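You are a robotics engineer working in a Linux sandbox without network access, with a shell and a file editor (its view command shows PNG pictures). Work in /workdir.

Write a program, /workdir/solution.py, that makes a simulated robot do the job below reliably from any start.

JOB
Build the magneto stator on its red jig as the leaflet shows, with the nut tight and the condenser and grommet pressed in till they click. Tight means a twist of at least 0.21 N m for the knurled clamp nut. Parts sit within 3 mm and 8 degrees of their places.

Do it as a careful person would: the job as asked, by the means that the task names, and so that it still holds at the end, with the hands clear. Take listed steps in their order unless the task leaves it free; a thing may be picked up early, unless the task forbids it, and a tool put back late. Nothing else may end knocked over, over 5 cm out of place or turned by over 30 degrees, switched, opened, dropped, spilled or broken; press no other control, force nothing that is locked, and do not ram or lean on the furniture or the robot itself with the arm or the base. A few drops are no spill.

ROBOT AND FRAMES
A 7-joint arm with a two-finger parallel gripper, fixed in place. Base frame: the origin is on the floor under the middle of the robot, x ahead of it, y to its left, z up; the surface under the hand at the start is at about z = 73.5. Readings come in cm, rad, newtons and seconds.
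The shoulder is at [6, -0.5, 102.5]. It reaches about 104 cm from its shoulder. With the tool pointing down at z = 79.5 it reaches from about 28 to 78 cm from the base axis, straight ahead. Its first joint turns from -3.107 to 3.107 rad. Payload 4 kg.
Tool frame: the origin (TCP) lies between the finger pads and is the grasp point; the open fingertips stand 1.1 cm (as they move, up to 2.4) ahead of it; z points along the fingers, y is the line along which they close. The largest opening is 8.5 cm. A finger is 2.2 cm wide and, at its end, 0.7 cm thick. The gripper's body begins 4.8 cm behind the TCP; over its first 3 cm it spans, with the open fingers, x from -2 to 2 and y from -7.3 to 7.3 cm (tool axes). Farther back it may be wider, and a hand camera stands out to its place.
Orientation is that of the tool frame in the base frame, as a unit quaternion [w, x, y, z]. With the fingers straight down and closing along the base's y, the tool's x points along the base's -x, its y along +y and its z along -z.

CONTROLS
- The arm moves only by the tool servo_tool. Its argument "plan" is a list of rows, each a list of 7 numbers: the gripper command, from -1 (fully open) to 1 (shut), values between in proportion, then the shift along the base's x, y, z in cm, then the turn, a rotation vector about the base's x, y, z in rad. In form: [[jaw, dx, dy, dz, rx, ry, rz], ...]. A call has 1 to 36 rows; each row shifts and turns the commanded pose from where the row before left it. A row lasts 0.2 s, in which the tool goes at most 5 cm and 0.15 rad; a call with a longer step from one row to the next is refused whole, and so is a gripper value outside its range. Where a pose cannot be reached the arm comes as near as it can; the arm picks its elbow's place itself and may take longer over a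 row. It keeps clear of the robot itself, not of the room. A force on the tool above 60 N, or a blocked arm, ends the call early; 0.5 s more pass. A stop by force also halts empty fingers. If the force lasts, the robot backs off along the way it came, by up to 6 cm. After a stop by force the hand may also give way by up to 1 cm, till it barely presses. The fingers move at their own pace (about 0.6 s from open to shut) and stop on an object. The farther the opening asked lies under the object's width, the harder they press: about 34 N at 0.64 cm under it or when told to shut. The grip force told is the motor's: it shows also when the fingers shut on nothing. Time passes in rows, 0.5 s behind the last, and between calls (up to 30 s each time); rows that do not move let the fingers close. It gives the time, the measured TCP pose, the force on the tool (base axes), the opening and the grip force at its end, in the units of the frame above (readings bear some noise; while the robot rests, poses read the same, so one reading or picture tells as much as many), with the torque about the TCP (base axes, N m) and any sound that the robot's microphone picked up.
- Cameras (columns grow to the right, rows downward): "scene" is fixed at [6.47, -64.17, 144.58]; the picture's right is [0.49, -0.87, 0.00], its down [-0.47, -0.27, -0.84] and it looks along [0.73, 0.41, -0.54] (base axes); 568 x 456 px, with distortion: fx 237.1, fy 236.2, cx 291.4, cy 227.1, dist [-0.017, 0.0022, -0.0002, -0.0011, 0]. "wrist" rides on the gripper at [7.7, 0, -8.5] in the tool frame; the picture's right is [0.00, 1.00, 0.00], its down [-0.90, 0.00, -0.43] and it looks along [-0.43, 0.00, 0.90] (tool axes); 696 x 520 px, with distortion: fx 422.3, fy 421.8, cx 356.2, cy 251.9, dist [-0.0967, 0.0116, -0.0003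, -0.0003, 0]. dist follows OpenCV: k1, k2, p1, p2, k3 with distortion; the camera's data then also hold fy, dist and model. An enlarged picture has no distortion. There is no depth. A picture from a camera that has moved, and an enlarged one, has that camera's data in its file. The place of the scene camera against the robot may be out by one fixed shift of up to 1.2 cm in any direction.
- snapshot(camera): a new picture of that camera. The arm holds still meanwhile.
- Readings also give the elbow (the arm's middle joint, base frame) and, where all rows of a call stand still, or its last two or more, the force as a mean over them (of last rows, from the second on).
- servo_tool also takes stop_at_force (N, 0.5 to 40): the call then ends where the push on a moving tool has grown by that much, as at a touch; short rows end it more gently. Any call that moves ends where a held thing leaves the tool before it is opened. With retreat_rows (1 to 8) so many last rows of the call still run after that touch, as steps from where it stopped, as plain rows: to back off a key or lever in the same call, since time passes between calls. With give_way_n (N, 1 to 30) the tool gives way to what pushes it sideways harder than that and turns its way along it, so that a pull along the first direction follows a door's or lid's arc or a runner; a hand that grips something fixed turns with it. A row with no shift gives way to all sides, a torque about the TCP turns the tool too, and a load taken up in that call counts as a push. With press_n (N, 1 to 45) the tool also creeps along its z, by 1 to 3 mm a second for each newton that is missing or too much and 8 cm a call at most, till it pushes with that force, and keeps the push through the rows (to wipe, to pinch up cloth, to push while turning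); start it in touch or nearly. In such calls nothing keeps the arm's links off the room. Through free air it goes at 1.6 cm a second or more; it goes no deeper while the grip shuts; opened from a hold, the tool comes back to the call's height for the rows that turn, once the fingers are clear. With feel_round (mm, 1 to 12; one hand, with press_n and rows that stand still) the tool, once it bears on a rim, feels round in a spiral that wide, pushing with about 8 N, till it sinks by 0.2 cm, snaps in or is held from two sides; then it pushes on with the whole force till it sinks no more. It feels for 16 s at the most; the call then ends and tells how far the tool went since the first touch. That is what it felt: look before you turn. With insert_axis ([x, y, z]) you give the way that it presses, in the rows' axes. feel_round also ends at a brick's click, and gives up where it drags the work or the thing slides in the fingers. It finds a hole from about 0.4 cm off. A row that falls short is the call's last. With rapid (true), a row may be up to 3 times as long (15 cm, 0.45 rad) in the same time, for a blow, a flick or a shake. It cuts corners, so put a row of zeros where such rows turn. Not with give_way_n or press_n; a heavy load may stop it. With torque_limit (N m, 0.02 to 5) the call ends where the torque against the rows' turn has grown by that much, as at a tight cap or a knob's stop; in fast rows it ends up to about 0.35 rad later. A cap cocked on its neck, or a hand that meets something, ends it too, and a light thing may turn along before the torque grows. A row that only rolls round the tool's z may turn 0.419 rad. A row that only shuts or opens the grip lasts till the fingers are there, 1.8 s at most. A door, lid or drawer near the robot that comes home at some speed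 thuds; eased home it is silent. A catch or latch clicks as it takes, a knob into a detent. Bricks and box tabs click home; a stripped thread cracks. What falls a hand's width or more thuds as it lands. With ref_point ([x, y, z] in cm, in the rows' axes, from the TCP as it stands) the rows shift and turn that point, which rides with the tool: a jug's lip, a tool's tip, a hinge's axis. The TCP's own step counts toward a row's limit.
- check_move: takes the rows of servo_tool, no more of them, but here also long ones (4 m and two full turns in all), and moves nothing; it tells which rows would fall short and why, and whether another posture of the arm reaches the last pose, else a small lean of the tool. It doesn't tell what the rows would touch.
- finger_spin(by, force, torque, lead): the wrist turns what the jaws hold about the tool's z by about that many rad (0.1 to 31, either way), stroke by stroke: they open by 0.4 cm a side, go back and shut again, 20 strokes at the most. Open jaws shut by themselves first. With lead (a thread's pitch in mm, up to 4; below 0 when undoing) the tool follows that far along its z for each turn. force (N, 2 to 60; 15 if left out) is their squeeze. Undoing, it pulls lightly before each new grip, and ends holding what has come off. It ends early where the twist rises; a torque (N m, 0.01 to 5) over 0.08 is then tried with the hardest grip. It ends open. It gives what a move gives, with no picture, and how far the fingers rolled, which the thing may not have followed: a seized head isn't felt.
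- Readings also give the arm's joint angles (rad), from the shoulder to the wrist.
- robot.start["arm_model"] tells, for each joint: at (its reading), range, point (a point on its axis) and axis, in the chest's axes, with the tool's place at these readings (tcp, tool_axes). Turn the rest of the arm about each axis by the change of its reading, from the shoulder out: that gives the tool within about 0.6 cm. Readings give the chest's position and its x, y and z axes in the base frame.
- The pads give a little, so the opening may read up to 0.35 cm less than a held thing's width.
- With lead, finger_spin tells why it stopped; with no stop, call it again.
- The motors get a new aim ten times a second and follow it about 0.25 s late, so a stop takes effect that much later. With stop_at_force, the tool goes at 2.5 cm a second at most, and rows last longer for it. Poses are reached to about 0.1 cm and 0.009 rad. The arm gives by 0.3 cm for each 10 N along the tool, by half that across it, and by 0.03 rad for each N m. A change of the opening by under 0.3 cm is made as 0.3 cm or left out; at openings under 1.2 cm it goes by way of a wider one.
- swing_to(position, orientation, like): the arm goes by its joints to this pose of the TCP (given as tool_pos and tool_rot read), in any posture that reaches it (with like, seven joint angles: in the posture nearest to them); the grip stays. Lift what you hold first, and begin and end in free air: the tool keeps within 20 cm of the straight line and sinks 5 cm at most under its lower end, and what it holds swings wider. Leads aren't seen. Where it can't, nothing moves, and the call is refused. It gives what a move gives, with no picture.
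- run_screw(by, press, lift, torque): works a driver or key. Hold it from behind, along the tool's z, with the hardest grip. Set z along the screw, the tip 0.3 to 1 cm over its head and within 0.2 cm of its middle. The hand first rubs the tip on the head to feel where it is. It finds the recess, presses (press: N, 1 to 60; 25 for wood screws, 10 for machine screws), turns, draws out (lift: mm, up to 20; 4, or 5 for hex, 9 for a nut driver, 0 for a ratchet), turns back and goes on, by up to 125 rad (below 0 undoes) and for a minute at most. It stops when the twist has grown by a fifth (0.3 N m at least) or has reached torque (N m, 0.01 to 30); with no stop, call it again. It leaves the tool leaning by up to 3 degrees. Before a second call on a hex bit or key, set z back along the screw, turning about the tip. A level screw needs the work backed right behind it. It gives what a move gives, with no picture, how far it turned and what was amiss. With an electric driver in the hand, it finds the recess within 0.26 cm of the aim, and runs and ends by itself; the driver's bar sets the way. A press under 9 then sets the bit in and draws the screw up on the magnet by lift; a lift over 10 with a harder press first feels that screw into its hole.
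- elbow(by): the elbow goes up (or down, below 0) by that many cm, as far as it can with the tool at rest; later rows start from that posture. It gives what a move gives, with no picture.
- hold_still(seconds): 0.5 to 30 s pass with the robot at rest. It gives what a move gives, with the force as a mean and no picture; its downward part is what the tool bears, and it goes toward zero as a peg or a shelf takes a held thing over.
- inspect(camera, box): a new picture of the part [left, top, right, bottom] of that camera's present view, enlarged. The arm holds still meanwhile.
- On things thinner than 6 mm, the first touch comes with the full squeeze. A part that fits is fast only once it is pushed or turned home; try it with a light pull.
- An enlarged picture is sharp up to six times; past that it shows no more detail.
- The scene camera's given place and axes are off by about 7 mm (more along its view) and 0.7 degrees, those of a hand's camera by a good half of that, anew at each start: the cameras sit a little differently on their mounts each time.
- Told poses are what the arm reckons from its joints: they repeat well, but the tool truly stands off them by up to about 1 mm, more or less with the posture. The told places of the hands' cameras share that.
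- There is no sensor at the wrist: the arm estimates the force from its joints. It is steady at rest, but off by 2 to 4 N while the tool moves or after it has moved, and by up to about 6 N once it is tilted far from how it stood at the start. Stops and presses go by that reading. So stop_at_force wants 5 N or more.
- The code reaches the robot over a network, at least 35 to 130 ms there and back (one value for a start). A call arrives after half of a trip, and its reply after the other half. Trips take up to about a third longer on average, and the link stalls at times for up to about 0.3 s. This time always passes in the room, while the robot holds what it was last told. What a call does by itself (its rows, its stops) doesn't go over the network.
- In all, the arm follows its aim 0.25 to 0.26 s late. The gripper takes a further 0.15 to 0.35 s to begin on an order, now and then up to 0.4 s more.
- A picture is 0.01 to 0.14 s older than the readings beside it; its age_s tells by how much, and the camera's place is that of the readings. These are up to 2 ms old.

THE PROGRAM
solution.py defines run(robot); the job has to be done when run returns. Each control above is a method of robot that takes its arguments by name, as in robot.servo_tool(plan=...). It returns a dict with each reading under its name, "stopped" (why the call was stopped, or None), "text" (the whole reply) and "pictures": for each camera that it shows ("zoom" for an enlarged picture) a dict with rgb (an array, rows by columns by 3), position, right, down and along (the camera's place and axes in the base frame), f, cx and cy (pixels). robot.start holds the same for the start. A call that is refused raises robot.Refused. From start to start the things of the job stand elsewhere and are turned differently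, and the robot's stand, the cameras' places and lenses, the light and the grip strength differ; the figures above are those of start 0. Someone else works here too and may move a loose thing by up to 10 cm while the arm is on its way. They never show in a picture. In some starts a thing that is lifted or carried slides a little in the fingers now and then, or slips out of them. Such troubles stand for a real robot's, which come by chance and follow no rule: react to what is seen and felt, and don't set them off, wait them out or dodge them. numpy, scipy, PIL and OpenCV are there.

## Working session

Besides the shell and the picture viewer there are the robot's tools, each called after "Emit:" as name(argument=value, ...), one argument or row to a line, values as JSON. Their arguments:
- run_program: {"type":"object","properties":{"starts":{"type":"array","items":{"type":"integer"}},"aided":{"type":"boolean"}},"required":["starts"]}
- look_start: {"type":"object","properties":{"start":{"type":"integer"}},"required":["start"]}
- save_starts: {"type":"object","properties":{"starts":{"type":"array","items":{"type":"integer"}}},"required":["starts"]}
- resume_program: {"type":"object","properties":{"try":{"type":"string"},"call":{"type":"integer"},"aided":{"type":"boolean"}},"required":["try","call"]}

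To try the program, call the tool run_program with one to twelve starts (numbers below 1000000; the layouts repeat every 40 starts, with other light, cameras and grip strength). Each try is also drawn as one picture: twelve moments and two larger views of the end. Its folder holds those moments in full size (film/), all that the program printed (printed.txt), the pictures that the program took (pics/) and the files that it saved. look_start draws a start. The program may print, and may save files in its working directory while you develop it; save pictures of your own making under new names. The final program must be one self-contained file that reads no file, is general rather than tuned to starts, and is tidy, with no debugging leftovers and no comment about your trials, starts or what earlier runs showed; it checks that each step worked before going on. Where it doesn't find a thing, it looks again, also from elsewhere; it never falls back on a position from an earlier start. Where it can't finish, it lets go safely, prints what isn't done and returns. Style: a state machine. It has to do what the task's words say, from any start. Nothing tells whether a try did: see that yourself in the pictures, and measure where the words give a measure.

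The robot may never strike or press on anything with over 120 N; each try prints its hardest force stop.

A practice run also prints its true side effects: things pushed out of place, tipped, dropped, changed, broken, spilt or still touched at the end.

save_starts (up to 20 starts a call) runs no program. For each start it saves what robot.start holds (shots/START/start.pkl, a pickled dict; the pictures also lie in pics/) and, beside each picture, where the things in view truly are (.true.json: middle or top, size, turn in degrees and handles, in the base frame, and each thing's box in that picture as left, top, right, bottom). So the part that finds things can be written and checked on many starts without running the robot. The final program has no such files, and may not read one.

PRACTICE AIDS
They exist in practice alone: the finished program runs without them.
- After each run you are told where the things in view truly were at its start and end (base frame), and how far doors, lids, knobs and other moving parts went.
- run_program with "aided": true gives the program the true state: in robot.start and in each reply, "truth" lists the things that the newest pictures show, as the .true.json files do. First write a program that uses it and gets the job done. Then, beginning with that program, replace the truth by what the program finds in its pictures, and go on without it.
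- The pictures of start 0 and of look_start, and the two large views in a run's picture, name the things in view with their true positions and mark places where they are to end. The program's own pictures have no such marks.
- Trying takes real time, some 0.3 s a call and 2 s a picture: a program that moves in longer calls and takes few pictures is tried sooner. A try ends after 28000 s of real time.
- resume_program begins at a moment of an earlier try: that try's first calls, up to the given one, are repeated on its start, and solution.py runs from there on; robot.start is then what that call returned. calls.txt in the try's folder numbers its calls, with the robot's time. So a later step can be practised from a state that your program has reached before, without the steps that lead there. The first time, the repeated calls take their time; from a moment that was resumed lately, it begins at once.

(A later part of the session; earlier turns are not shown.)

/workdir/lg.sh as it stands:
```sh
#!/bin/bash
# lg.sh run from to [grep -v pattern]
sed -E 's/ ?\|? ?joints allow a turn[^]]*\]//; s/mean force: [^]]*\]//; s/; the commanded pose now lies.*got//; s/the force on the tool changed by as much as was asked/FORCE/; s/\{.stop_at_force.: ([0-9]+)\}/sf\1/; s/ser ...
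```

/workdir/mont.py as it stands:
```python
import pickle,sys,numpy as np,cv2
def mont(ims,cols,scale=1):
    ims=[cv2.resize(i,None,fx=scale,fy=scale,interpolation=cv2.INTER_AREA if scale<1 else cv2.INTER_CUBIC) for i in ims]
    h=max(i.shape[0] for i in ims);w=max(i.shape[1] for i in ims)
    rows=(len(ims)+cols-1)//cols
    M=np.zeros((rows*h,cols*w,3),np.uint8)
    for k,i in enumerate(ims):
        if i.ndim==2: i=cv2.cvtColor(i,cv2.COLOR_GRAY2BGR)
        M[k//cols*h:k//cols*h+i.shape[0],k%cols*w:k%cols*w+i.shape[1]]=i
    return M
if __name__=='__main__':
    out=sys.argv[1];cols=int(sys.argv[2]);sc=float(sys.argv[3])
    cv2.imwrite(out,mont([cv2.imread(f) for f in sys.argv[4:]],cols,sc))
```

```bash
cd /workdir && ./lg.sh 040_start125 1000 1420 | grep -v '#' | cut -c1-260 | head -120
```

```text
1001.1 CARRY peg p137 
1005.9 ALIGN peg p137 
1005.9 fit129 refit_grip sup 0.98 seen 8 shift [-0.02 -0. 0.01] turn [-0. 0. 0.]
1005.9 fit130 refit_grip sup 0.97 seen 8 shift [-0.04 -0. 0.03] turn [-0. 0. 0.2]
1005.9 fit131 refit sup 0.96 seen 21 shift [-0.01 -0.01 0. ] turn [-0. 0. -0.]
1008.6 fit132 refit_grip sup 0.94 seen 8 shift [-0. 0.01 -0. ] turn [0.2 0. 0. ]
1008.6 fit133 refit_grip sup 0.94 seen 8 shift [ 0. 0.01 -0. ] turn [0.2 0. 0.1]
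1008.6 fit134 refit sup 0.96 seen 14 shift [ 0.01 -0.01 0. ] turn [-0. 0. 0.]
1009.6 INSERT peg p139 
1015.5 CHECK peg p139 
1020.5 fit135 refit sup 0.97 seen 56 shift [-0.04 -0. 0.03] turn [ 0. -0. 0.]
1020.5 fit136 seated sup 0.86 seen 18 shift [0. 0.04 0.1 ] turn [0.2 0.1 0. ]
1020.5 NEXT_SEAT peg p141 (real 1902 cpu 113)
1020.5 CHOOSE peg p141 
1020.5 LOCATE peg p141 
1026.1 study peg [-15.2 -5.8 -3.1] t0 s11/0.89
1026.1 PICK peg p143 
1026.1 plan w1.20 tilt0 camhi u-0.60 d0.60 play0.55
1033.2 fit137 pick sup 0.88 seen 10 shift [-0.01 -0.01 0.02] turn [-0. -0. 0.3]
1041.8 DROP peg on peg [ 2.14 -31.07 2.92] p144
1045.3 RECOVER peg test drop p144 
1047.3 CHOOSE peg p144 
1047.3 SEARCH peg p144 
1052.0 study grommet [ -4.7 -35.3 -3.4] t180 s18/0.91; peg [ 16.2 -30.2 -3.1] t0 s13/1.00; peg [ 0.7 -26.5 -2.6] t90 s10/0.94; peg [ 4.5 -22.7 -0.5] t0 s9/0.90
1052.0 CHOOSE peg p145 
1052.0 LOCATE peg p145 
1061.7 study peg [ 0.6 -26.5 -2.6] t90 s10/0.88
1061.7 PICK peg p147 
1061.7 plan w1.20 tilt0 camlo u0.00 d0.20 play0.55
1069.2 fit138 pick sup 0.81 seen 9 shift [-0.01 -0.02 -0. ] turn [0.1 0. 0. ]
1075.1 CARRY peg p148 
1075.1 SET_DOWN peg p148 
1080.1 fit139 refit_grip sup 0.90 seen 7 shift [-0.12 0. 0.11] turn [-0.2 -0.2 0.2]
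1080.1 fit140 refit_grip sup 0.88 seen 7 shift [-0.16 -0. 0.15] turn [-0.7 -0.2 0.1]
1084.8 LEAVE peg p149 
1087.7 LOCATE peg p149 
1092.5 study peg [ -4. -22.1 -2.6] t90 s12/0.98
1092.5 PICK peg p151 
1092.5 plan w1.20 tilt60 camhi u-0.60 d0.10 play0.55
1102.5 fit141 pick sup 0.78 seen 9 shift [0.03 0.04 0. ] turn [ 0.1 -0. 0.1]
1108.4 CARRY peg p152 
1113.7 ALIGN peg p152 
1113.7 fit142 refit_grip sup 0.94 seen 7 shift [-0.11 0.01 0.05] turn [-0.6 0.9 0.4]
1113.7 fit143 refit_grip sup 0.98 seen 7 shift [-0.23 0.01 0.2 ] turn [-0.6 0.5 0.6]
1113.7 fit144 refit sup 0.87 seen 28 shift [-0.03 -0.11 0.01] turn [-0.1 -0. 0.1]
1116.4 fit145 refit_grip sup 0.94 seen 7 shift [ 0.02 -0.01 -0. ] turn [ 0.3 0.8 -0.2]
1116.4 fit146 refit_grip sup 0.95 seen 7 shift [-0.13 -0.02 0.17] turn [ 0.3 -0.2 -0.4]
1116.4 fit147 refit sup 0.93 seen 20 shift [-0.04 -0.03 -0. ] turn [0. 0. 0.]
1117.5 INSERT peg p154 
1124.1 fit148 refit_grip sup 0.60 seen 7 shift [-0.05 -0. 0.04] turn [ 0.5 -0.8 -0.3]
1124.1 fit149 refit_grip sup 0.58 seen 7 shift [-0.24 -0.01 0.26] turn [ 0. -3.1 -0.7]
1124.1 LEAVE peg p155 
1126.8 LOCATE peg p155 
1133.5 study peg [ 4.9 -11. -1.7] t0 s10/0.98
1133.5 PICK peg p157 
1133.5 plan w1.20 tilt0 camlo u-0.00 d0.10 play0.55
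1141.2 fit150 pick sup 0.95 seen 9 shift [ 0.04 -0.02 0.02] turn [-0. 0.1 -0.9]
1147.8 CARRY peg p158 
1150.5 ALIGN peg p158 
1150.5 fit151 refit_grip sup 0.98 seen 8 shift [-0.02 -0. 0.01] turn [ 0. -0.4 0. ]
1150.5 fit152 refit_grip sup 0.97 seen 8 shift [-0.03 -0. 0.03] turn [ 0. -0.4 0.3]
1150.5 fit153 refit sup 1.00 seen 17 shift [ 0.03 -0.02 0. ] turn [-0. -0. -0.1]
1153.0 fit154 refit_grip sup 0.95 seen 8 shift [ 0.01 0. -0.02] turn [ 0.1 -0.1 0. ]
1153.0 fit155 refit_grip sup 0.96 seen 8 shift [-0.03 -0. 0.06] turn [0.1 0.1 0.1]
1153.0 fit156 refit sup 1.00 seen 7 shift [-0. 0.02 -0. ] turn [-0. -0. -0.]
1153.0 SHIFTED? False p161 cpu 0.0 
1154.1 INSERT peg p161 
1174.8 fit157 refit_grip sup 0.84 seen 8 shift [-0.04 -0.01 0.07] turn [ 0.3 0.4 -0.3]
1174.8 fit158 refit_grip sup 0.89 seen 8 shift [ 0.03 -0.01 -0.08] turn [ 0.6 -0.9 0.2]
1177.7 CHECK peg p162 
1182.7 fit159 refit sup 0.99 seen 25 shift [-0. 0.03 0. ] turn [ 0. 0. -0.1]
1182.7 fit160 seated sup 0.86 seen 17 shift [-0.01 0.02 0.09] turn [ 0.1 -0.3 0.1]
1182.7 NEXT_SEAT peg p164 (real 2195 cpu 140)
1182.7 CHOOSE peg p164 
1182.7 LOCATE peg p164 
1187.9 study peg [ 5. -21.8 -1.7] t0 s11/0.98
1187.9 PICK peg p166 
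1187.9 plan w1.20 tilt0 camlo u-0.00 d0.10 play0.55
1194.0 fit161 pick sup 0.94 seen 9 shift [0.03 0.03 0.02] turn [0. 0.2 0.3]
1199.8 CARRY peg p167 
1202.5 ALIGN peg p167 
1202.5 fit162 refit_grip sup 0.95 seen 8 shift [0.08 0.01 0.02] turn [-0.3 0.2 -0. ]
1202.5 fit163 refit_grip sup 0.95 seen 8 shift [ 0.1 0.01 -0.01] turn [-0.2 0.2 -0.3]
1202.5 fit164 refit sup 1.00 seen 8 shift [ 0.02 -0.01 0. ] turn [-0. 0. 0.]
1202.5 SHIFTED? False p169 cpu 0.0 
1205.0 fit165 refit_grip sup 0.96 seen 8 shift [-0.01 -0. 0.02] turn [-0.1 0.1 0. ]
1205.0 fit166 refit_grip sup 0.97 seen 8 shift [-0.06 -0.01 0.11] turn [-0.1 0.3 0. ]
1205.0 fit167 refit sup 0.98 seen 10 shift [ 0.04 -0.02 -0. ] turn [ 0. -0. 0.]
1206.0 INSERT peg p170 
1211.6 CHECK peg p170 
1216.4 fit168 refit sup 0.99 seen 22 shift [-0. 0.02 0.03] turn [-0. 0. 0.]
1216.4 fit169 seated sup 0.79 seen 17 shift [ 0.02 -0.03 0.09] turn [-0.1 -0.1 -0. ]
1216.4 fit170 seated sup 0.79 seen 17 shift [ 0.02 -0.03 -0.4 ] turn [-0.1 -0.1 -0. ]
1216.4 fit171 seated sup 0.25 seen 18 shift [ 0.02 -0.03 -0.06] turn [-0.1 0.3 0. ]
1216.4 NEXT_SEAT peg p172 (real 2242 cpu 145)
1216.4 CHOOSE peg p172 
1216.4 LOCATE peg p172 
1224.1 study peg [ 15.3 -30.7 -2.1] t0 s11/0.92
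1224.1 PICK peg p174 
1224.1 plan w1.20 tilt10 camlo u0.60 d0.40 play0.55
1230.3 fit172 pick sup 0.93 seen 10 shift [0.02 0.01 0.01] turn [-0. 0.1 -0.4]
1239.0 DROP peg on grommet [ -4.37 -35.3 0.61] p175
1242.7 RECOVER peg test drop p175 
1244.0 CHOOSE peg p175 
1244.0 SEARCH peg p175 
1247.1 study grommet [ -5.1 -35.3 -3.4] t0 s17/0.95; peg [ -0.2 -35.5 -3.1] t180 s12/0.97
1247.1 CHOOSE peg p176 
1247.1 LOCATE peg p176 
1255.1 study peg [ -0.2 -35.5 -3.1] t180 s10/0.92
1255.1 PICK peg p178 
1255.1 plan w1.20 tilt55 camhi u-0.85 d0.20 play0.55
1261.0 fit173 pick sup 0.86 seen 9 shift [ 0.04 -0.02 0.01] turn [ 0.1 0. -0.4]
1266.8 CARRY peg p179 
1266.8 SET_DOWN peg p179 
1274.4 fit174 refit_grip sup 0.86 seen 8 shift [-0.01 -0. -0.01] turn [-0.2 0. -0.1]
1274.4 fit175 refit_grip sup 0.87 seen 8 shift [-0. -0. -0.01] turn [-0.5 0.1 0.1]
1278.2 LEAVE peg p180 
1280.5 LOCATE peg p180 
1286.2 study peg [ -6.6 -26.6 -2.6] t90 s11/0.88
1286.2 PICK peg p182 
```

```bash
cd /workdir && ./lg.sh 040_start125 1600 2100 | grep -B6 -A2 'did not arrive' | cut -c1-330 | head -80; ./lg.sh 040_start127 680 730 | grep -B8 -A2 'did not arrive' | cut -c1-330
```

```text
1723.1 #874 7 [-41.55 50.27 8.25] F [0. 2. 1.] w 8.51 e131 q7 -1.3
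1723.1 study 
1723.1 CHOOSE peg p288 
1723.1 SEARCH peg p288 
1730.0 #876 31 [-44.3 14.14 18.19] F [-1. 0. 1.] w 8.51 e141 q7 -1.0 out of reach, approached as far as the arm can: row 15 (row 15: the arm would meet the robot's body; short by 1.0 cm and 0.035 rad)
1730.8 #877 13 [-44.22 14.03 18.21] F [-0. 0. 1.] w 8.51 e141 q7 -1.0 out of reach, approached as far as the arm can: row 1 (row 1: the arm would meet the robot's body; short by 1.7 cm and 0.052 rad)
1730.8 RECOVER peg the arm did not arrive p288 
1733.1 #878 3 [-44.32 14.04 22.23] F [ 0. -0. 1.] w 8.51 e141 q7 -1.3
1733.1 CHOOSE peg p288 
1733.1 SEARCH peg p288 
1734.0 #879 26 [-44.34 14.02 22.21] F [ 1. -0. 1.] w 8.51 e141 q7 -1.3 out of reach, approached as far as the arm can: row 1 (row 1: the arm would meet the robot's body; short by 1.2 cm and 0.07 rad)
1736.5 #880 21 [-44.41 12.73 21.79] F [1. 1. 1.] w 8.51 e141 q7 -1.7 out of reach, approached as far as the arm can: row 2 (row 2: the arm would meet the robot's body; short by 2.4 cm and 0.122 rad)
1736.5 RECOVER peg the arm did not arrive p288 
1737.8 #881 3 [-44.46 12.7 25.76] F [ 1. 2. -0.] w 8.51 e140 q7 -1.7
1737.8 CHOOSE peg p288 
--
1948.1 study pickup [-43.8 43.3 -3.6] t90 s20/0.61; pickup [-43.3 46.4 -3.6] t90 s14/0.58; copper coil [-42.5 41.4 -2.7] t55 s15/0.61; pickup [-41.1 44.3 -3.6] t90 s9/0.52; pickup [-43.3 50.8 -3.6] t90 s16/0.56; pickup [-41.9 53.6 -3.6] t90 s14/0.67
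1948.1 study heap 
1948.1 CHOOSE peg p339 
1948.1 SEARCH peg p339 
1971.5 #989 31 [-44.67 10.32 18.23] F [-1. 1. -0.] w 8.51 e140 q7 0.1 out of reach, approached as far as the arm can: row 15 (row 15: the arm would meet the robot's body; short by 1.1 cm and 0.035 rad)
1972.3 #990 13 [-44.63 10.36 18.26] F [-1. 1. -1.] w 8.51 e140 q7 0.1 out of reach, approached as far as the arm can: row 1 (row 1: the arm would meet the robot's body; short by 2.2 cm and 0.07 rad)
1972.3 RECOVER peg the arm did not arrive p339 
1973.5 #991 3 [-44.63 10.3 22.26] F [0. 2. 0.] w 8.51 e139 q7 0.1
1973.5 CHOOSE peg p339 
 703.9 #319 19 [ 1.53 -29.73 3.06] F [ 2. -0. 1.] w 3.88 e129 q7 -0.0
 703.9 fit84 pick sup 0.93 seen 22 shift [0.01 0.01 0.01] turn [0.1 0.2 0.1]
 704.8 #321 1 [ 1.62 -29.74 2.23] F [-0. 0. 1.] w 3.88 e129 q7 -0.0
 707.1 #322 9 sf7 [ 1.52 -29.72 -0.06] F [-0. -1. 2.] w 3.88 e128 q7 -0.0
 708.3 #323 1 [ 1.62 -29.75 -0.05] F [-0. -0. 3.] w 2.8 e128 q7 -0.0 
 709.7 #324 4 [ 1.62 -29.67 2.93] F [-0. 2. 1.] w 2.8 e129 q7 -0.0
 712.7 #325 12 [-6.51 -4.95 3.43] F [-9. 0. 28.] w 2.8 e136 q7 -0.5
 713.5 #326 1 [-6.51 -5. 3.31] F [-16. -0. 49.] w 2.85 e136 q7 -0.5
 713.5 RECOVER copper coil the arm did not arrive p87 
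 714.8 #327 4 [-6.48 -5.02 4.1 ] F [-0. 1. 2.] w 2.85 e136 q7 -0.5
 714.8 CARRY copper coil p87 
```

View /workdir/runs/040_start125/film.png

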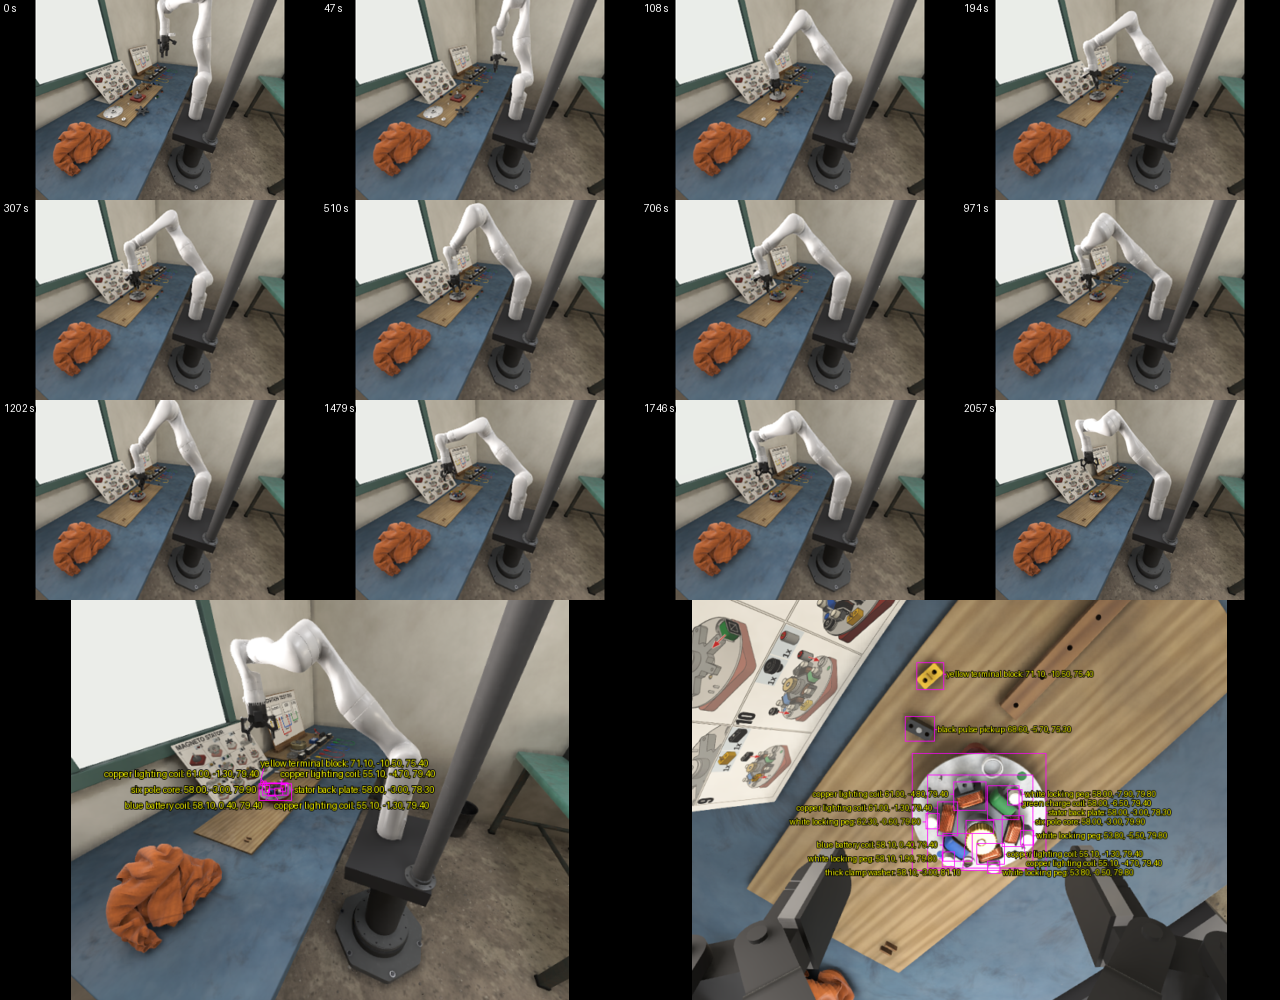

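```bash
cd /workdir && cat pv.py && python3 pv.py 2 1 0 040_start125:143,144,145,146 && ./lg.sh 040_start125 1030 1062 | cut -c1-250; ./lg.sh 040_start127 691 745 | cut -c1-250
```

```text
"""pv.py cols scale crop run:n,n ... -> v/a.png ; n = picture number in the log (pN), fN = fit picture"""
import sys,glob,os,cv2
from mont import mont
ims=[]; c=float(sys.argv[3])
for a in sys.argv[4:]:
    r,ns=a.split(':'); fs=sorted(glob.glob(f'runs/{r}/pics/*zoom.png'),key=lambda f:int(os.path.basename(f).split('_')[0]))
    for n in ns.split(','):
        im=cv2.imread(f'runs/{r}/fit/{int(n[1:]):03d}.jpg')[:,:696] if n[0]=='f' else cv2.resize(cv2.imread(fs[int(n)-1]),(696,520))
        im=im[int(260*(1-c)):int(260*(1+c)),int(348*(1-c)):int(348*(1+c))].copy(); cv2.putText(im,n,(4,im.shape[0]-8),0,0.8,(255,255,255),2); ims.append(im)
cv2.imwrite('v/a.png',mont(ims,int(sys.argv[1]),float(sys.argv[2])))
 691.3 #313 11 [-5.69 -2.36 13.81] F [1. 1. 0.] w 8.53 e139 q7 -2.1
 691.3 fit82 refit sup 0.92 seen 75 shift [-0.02 0.02 0.05] turn [-0.1 0. 0.1]
 691.3 fit83 seated sup 0.94 seen 28 shift [-0.03 -0.01 -0.04] turn [-0.5 -0.5 -0.2]
 691.3 NEXT_SEAT copper coil p84 (real 1286 cpu 75)
 691.3 CHOOSE copper coil p84 
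 691.3 LOCATE copper coil p84 
 694.1 #315 9 [ -5.47 -26.09 10.03] F [1. 0. 1.] w 8.53 e136 q7 -2.0
 696.3 #317 7 [ -1.8 -33.92 10.66] F [1. 1. 1.] w 8.53 e133 q7 -1.5
 696.3 study copper coil [ 1.5 -29.7 -2. ] t0 s33/0.98
 696.3 PICK copper coil p86 
 696.3 plan w2.80 tilt0 camhi u0.00 d0.50 play0.55
 703.9 #319 19 [ 1.53 -29.73 3.06] F [ 2. -0. 1.] w 3.88 e129 q7 -0.0
 703.9 fit84 pick sup 0.93 seen 22 shift [0.01 0.01 0.01] turn [0.1 0.2 0.1]
 704.8 #321 1 [ 1.62 -29.74 2.23] F [-0. 0. 1.] w 3.88 e129 q7 -0.0
 707.1 #322 9 sf7 [ 1.52 -29.72 -0.06] F [-0. -1. 2.] w 3.88 e128 q7 -0.0
 708.3 #323 1 [ 1.62 -29.75 -0.05] F [-0. -0. 3.] w 2.8 e128 q7 -0.0 
 709.7 #324 4 [ 1.62 -29.67 2.93] F [-0. 2. 1.] w 2.8 e129 q7 -0.0
 712.7 #325 12 [-6.51 -4.95 3.43] F [-9. 0. 28.] w 2.8 e136 q7 -0.5
 713.5 #326 1 [-6.51 -5. 3.31] F [-16. -0. 49.] w 2.85 e136 q7 -0.5
 713.5 RECOVER copper coil the arm did not arrive p87 
 714.8 #327 4 [-6.48 -5.02 4.1 ] F [-0. 1. 2.] w 2.85 e136 q7 -0.5
 714.8 CARRY copper coil p87 
 717.7 #328 11 [-5.71 -3.39 6.38] F [1. 1. 0.] w 2.85 e136 q7 0.2
 717.7 ALIGN copper coil p87 
 717.7 fit85 refit_grip sup 0.98 seen 21 shift [-0.1 0. -0.08] turn [ 1.6 0.5 -0.6]
 717.7 fit86 refit_grip sup 0.90 seen 21 shift [-0.12 0.01 -0.05] turn [ 2.1 0.7 -0.2]
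 717.7 fit87 refit sup 0.97 seen 8 shift [-0.02 0.02 -0. ] turn [ 0. -0. -0.1]
 717.7 SHIFTED? False p89 cpu 0.0 
 718.9 #331 1 [-5.61 -3.24 6.42] F [0. 2. 0.] w 2.85 e137 q7 0.2
 721.0 #332 8 sf7 [-5.61 -3.3 3.66] F [-1. 1. -0.] w 2.85 e135 q7 0.1
 721.0 fit88 refit_grip sup 0.83 seen 21 shift [-0.01 0. 0.01] turn [-0.2 -0.2 -0.1]
 721.0 fit89 refit_grip sup 0.83 seen 21 shift [-0.02 0.01 0.02] turn [ 0.2 -0.2 0.1]
 721.0 fit90 refit sup 0.85 seen 14 shift [ 0.01 -0.01 -0.01] turn [-0. -0. -0.]
 722.1 #334 1 sf7 [-5.6 -3.3 3.66] F [-1. 1. -0.] w 2.85 e135 q7 0.1
 722.1 INSERT copper coil p90 
 726.6 #335 20 sf7 [-4.08 -2.32 3.64] F [-1. -0. 0.] w 2.85 e135 q7 0.1
 727.8 #336 1 [-4.1 -2.32 3.65] F [-0. 1. 1.] w 3.4 e135 q7 0.1 
 729.0 #337 3 [-4.12 -2.3 7.71] F [ 0. -1. -2.] w 3.4 e136 q7 0.2
 729.0 PUSH_COIL copper coil p90 
 730.6 #338 5 [-6.5 -3.79 6.61] F [-1. 3. 2.] w 2.0 e137 q7 0.2
 732.6 #339 7 sf7 [-6.49 -3.82 4.02] F [0. 1. 1.] w 2.0 e136 q7 0.2
 737.3 #340 21 sf7 [-4.54 -2.64 4.06] F [-0. -1. 1.] w 2.0 e135 q7 0.2 | stopped in row 20: FORCE
 738.0 #341 1 [-4.99 -2.88 4.06] F [ 0. -0. 2.] w 2.0 e135 q7 0.2
 739.2 #342 3 [-4.94 -2.9 9.12] F [-0. 1. 1.] w 2.0 e137 q7 0.2
 739.2 CHECK copper coil p90 
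 740.9 #343 5 [ 3.65 -5.48 13.2 ] F [-0. -0. 0.] w 8.53 e134 q7 0.2
 743.8 #345 11 [-2.1 3.1 13.83] F [ 1. -0. 1.] w 8.53 e136 q7 1.0
 743.8 fit91 refit sup 0.97 seen 53 shift [-0.04 0.01 -0.05] turn [ 0.1 -0.1 0. ]
 743.8 fit92 seated sup 0.93 seen 26 shift [-0.01 -0.06 -0.08] turn [-0.2 -0.3 0.8]
 743.8 NEXT_SEAT copper coil p92 (real 1389 cpu 80)
 743.8 CHOOSE copper coil p92 
 743.8 LOCATE copper coil p92 Traceback (most recent call last):
  File "/workdir/pv.py", line 9, in <module>
    im=im[int(260*(1-c)):int(260*(1+c)),int(348*(1-c)):int(348*(1+c))].copy(); cv2.putText(im,n,(4,im.shape[0]-8),0,0.8,(255,255,255),2); ims.append(im)
                                                                               ~~~~~~~~~~~^^^^^^^^^^^^^^^^^^^^^^^^^^^^^^^^^^^^^^^^^^^^^^
cv2.error: OpenCV(4.12.0) :-1: error: (-5:Bad argument) in function 'putText'
> Overload resolution failed:
>  - Layout of the output array img is incompatible with cv::Mat
>  - Expected Ptr<cv::UMat> for argument 'img'
```

```bash
cd /workdir && python3 pv.py 2 1 1 040_start125:143,144,145,146 && ./lg.sh 040_start125 1030 1062 | cut -c1-250; ./lg.sh 040_start127 0 3000 | grep -E 'DROP|study .*\[ *-[5-7]\.[0-9]* +-[4-6]\.' | cut -c1-250; ./lg.sh 040_start125 0 200 | grep study | cut -c1-600
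```

```text
1033.2 #507 5 [-14.61 -6.01 2.61] F [-0. 1. -1.] w 2.32 e138 q7 0.1
1033.2 fit137 pick sup 0.88 seen 10 shift [-0.01 -0.01 0.02] turn [-0. -0. 0.3]
1034.2 #509 1 [-14.65 -6.07 1.59] F [-0. -0. -0.] w 2.32 e138 q7 0.1
1036.5 #510 9 sf7 [-14.63 -6.03 -0.59] F [-0. 0. 1.] w 2.32 e136 q7 0.1
1037.7 #511 1 [-14.61 -6.07 -0.58] F [-0. -0. 1.] w 1.21 e136 q7 0.1 
1039.1 #512 4 [-14.67 -6.03 2.48] F [ 1. 0. -1.] w 1.21 e138 q7 0.1
1041.8 #513 10 [ 2.72 -31.28 5.43] F [ 1. -0. -0.] w 1.21 e125 q7 0.3
1041.8 DROP peg on peg [ 2.14 -31.07 2.92] p144
1043.0 #514 1 [ 2.76 -31.29 5.53] F [ 1. -0. 0.] w 2.45 e126 q7 0.3 
1044.1 #515 3 [ 2.8 -31.36 9.61] F [-0. -0. -0.] w 2.45 e127 q7 0.3
1045.3 #516 1 [ 2.81 -31.36 9.62] F [-0. -0. -0.] w 0.0 e127 q7 0.3 
1045.3 RECOVER peg test drop p144 
1047.3 #517 3 [ 2.82 -31.31 13.46] F [ 0. 0. -1.] w 0.0 e128 q7 0.3
1047.3 CHOOSE peg p144 
1047.3 SEARCH peg p144 
1052.0 #518 20 [ -6.03 -39.84 20.25] F [-0. -1. -0.] w 8.48 e130 q7 -1.4
1052.0 study grommet [ -4.7 -35.3 -3.4] t180 s18/0.91; peg [ 16.2 -30.2 -3.1] t0 s13/1.00; peg [ 0.7 -26.5 -2.6] t90 s10/0.94; peg [ 4.5 -22.7 -0.5] t0 s9/0.90
1052.0 CHOOSE peg p145 
1052.0 LOCATE peg p145 
1058.7 #520 8 [ -2.41 -30.35 9.49] F [-0. 0. 2.] w 8.48 e130 q7 -1.4
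1061.7 #522 11 [ -4.26 -25.83 9.46] F [ 1. 1. -0.] w 8.48 e130 q7 -2.4
1061.7 study peg [ 0.6 -26.5 -2.6] t90 s10/0.88
1061.7 PICK peg p147 
1061.7 plan w1.20 tilt0 camlo u0.00 d0.20 play0.55
 601.9 DROP copper coil on peg [-8.57 -4.44 2.44] p72
 609.0 study copper coil [-13.9 -8. -3.5] t90 s32/0.82; peg [-6.3 -4.7 -2.6] t90 s11/0.96; peg [-19.3 -6.7 -3.1] t180 s10/0.96
 763.7 DROP copper coil on peg [ -2.76 -34.34 0.88] p95
 959.0 study peg [-6.2 -4.7 -2.6] t90 s9/0.91
 990.3 study peg [-7.2 -5.2 -2.6] t90 s11/0.87
1005.0 DROP peg on peg [ 1.84 -16.3 1.77] p129
1397.0 DROP peg on grommet [ -8.89 -29.89 0.74] p190
 46.8 study core [-13.2 13.9 -2.4] t8 s69/0.99; washer [-6.6 27.5 -2.2] t0 s28/0.95
 46.8 study back plate [ 7. 23.5 -2.6] t0 s641/0.94
 46.8 study copper coil [15.3 4.6 -2.1] t0 s20/0.83; pickup [10.7 -2.7 -2.5] t90 s6/1.00
 46.8 study peg [ 1.5 12. -2.1] t0 s11/1.00; grommet [-12.4 10.5 -3.4] t90 s6/0.68
 46.8 study pickup [-14.8 -21.5 -3.5] t180 s21/0.70; green coil [-14.7 -10.5 -3.5] t90 s35/1.00; peg [-15.1 -5.8 -3.1] t0 s12/0.99
 46.8 study copper coil [ 0.9 -18.6 -2.1] t0 s32/0.94; nut [ 8.7 -11.6 -2.5] t0 s39/0.97; peg [ 9.4 -15.7 -2.1] t0 s12/0.92
 46.8 study terminal block [13.2 -7.5 -2.2] t0 s22/1.00; condenser [ 13.8 -20.5 -2.4] t90 s10/0.82
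 46.8 study peg [ 16. -30.9 -3.1] t0 s12/0.93; peg [ 5.1 -21.8 -1.7] t0 s10/0.93
 46.8 study copper coil [ 0.8 -25. -2.1] t0 s29/0.91; blue coil [ 0.7 -34.4 -3.1] t0 s26/0.92; grommet [ -4.7 -35.3 -3.4] t180 s17/0.85; peg [ 2. -30.5 -2.1] t0 s12/1.00
 74.8 study back plate [ 7. 23.5 -2.6] t0 s614/0.94
 119.4 study core [-13.2 13.9 -2.4] t9 s221/0.89
 169.8 study washer [-6.6 27.5 -2.2] t0 s27/0.95
```

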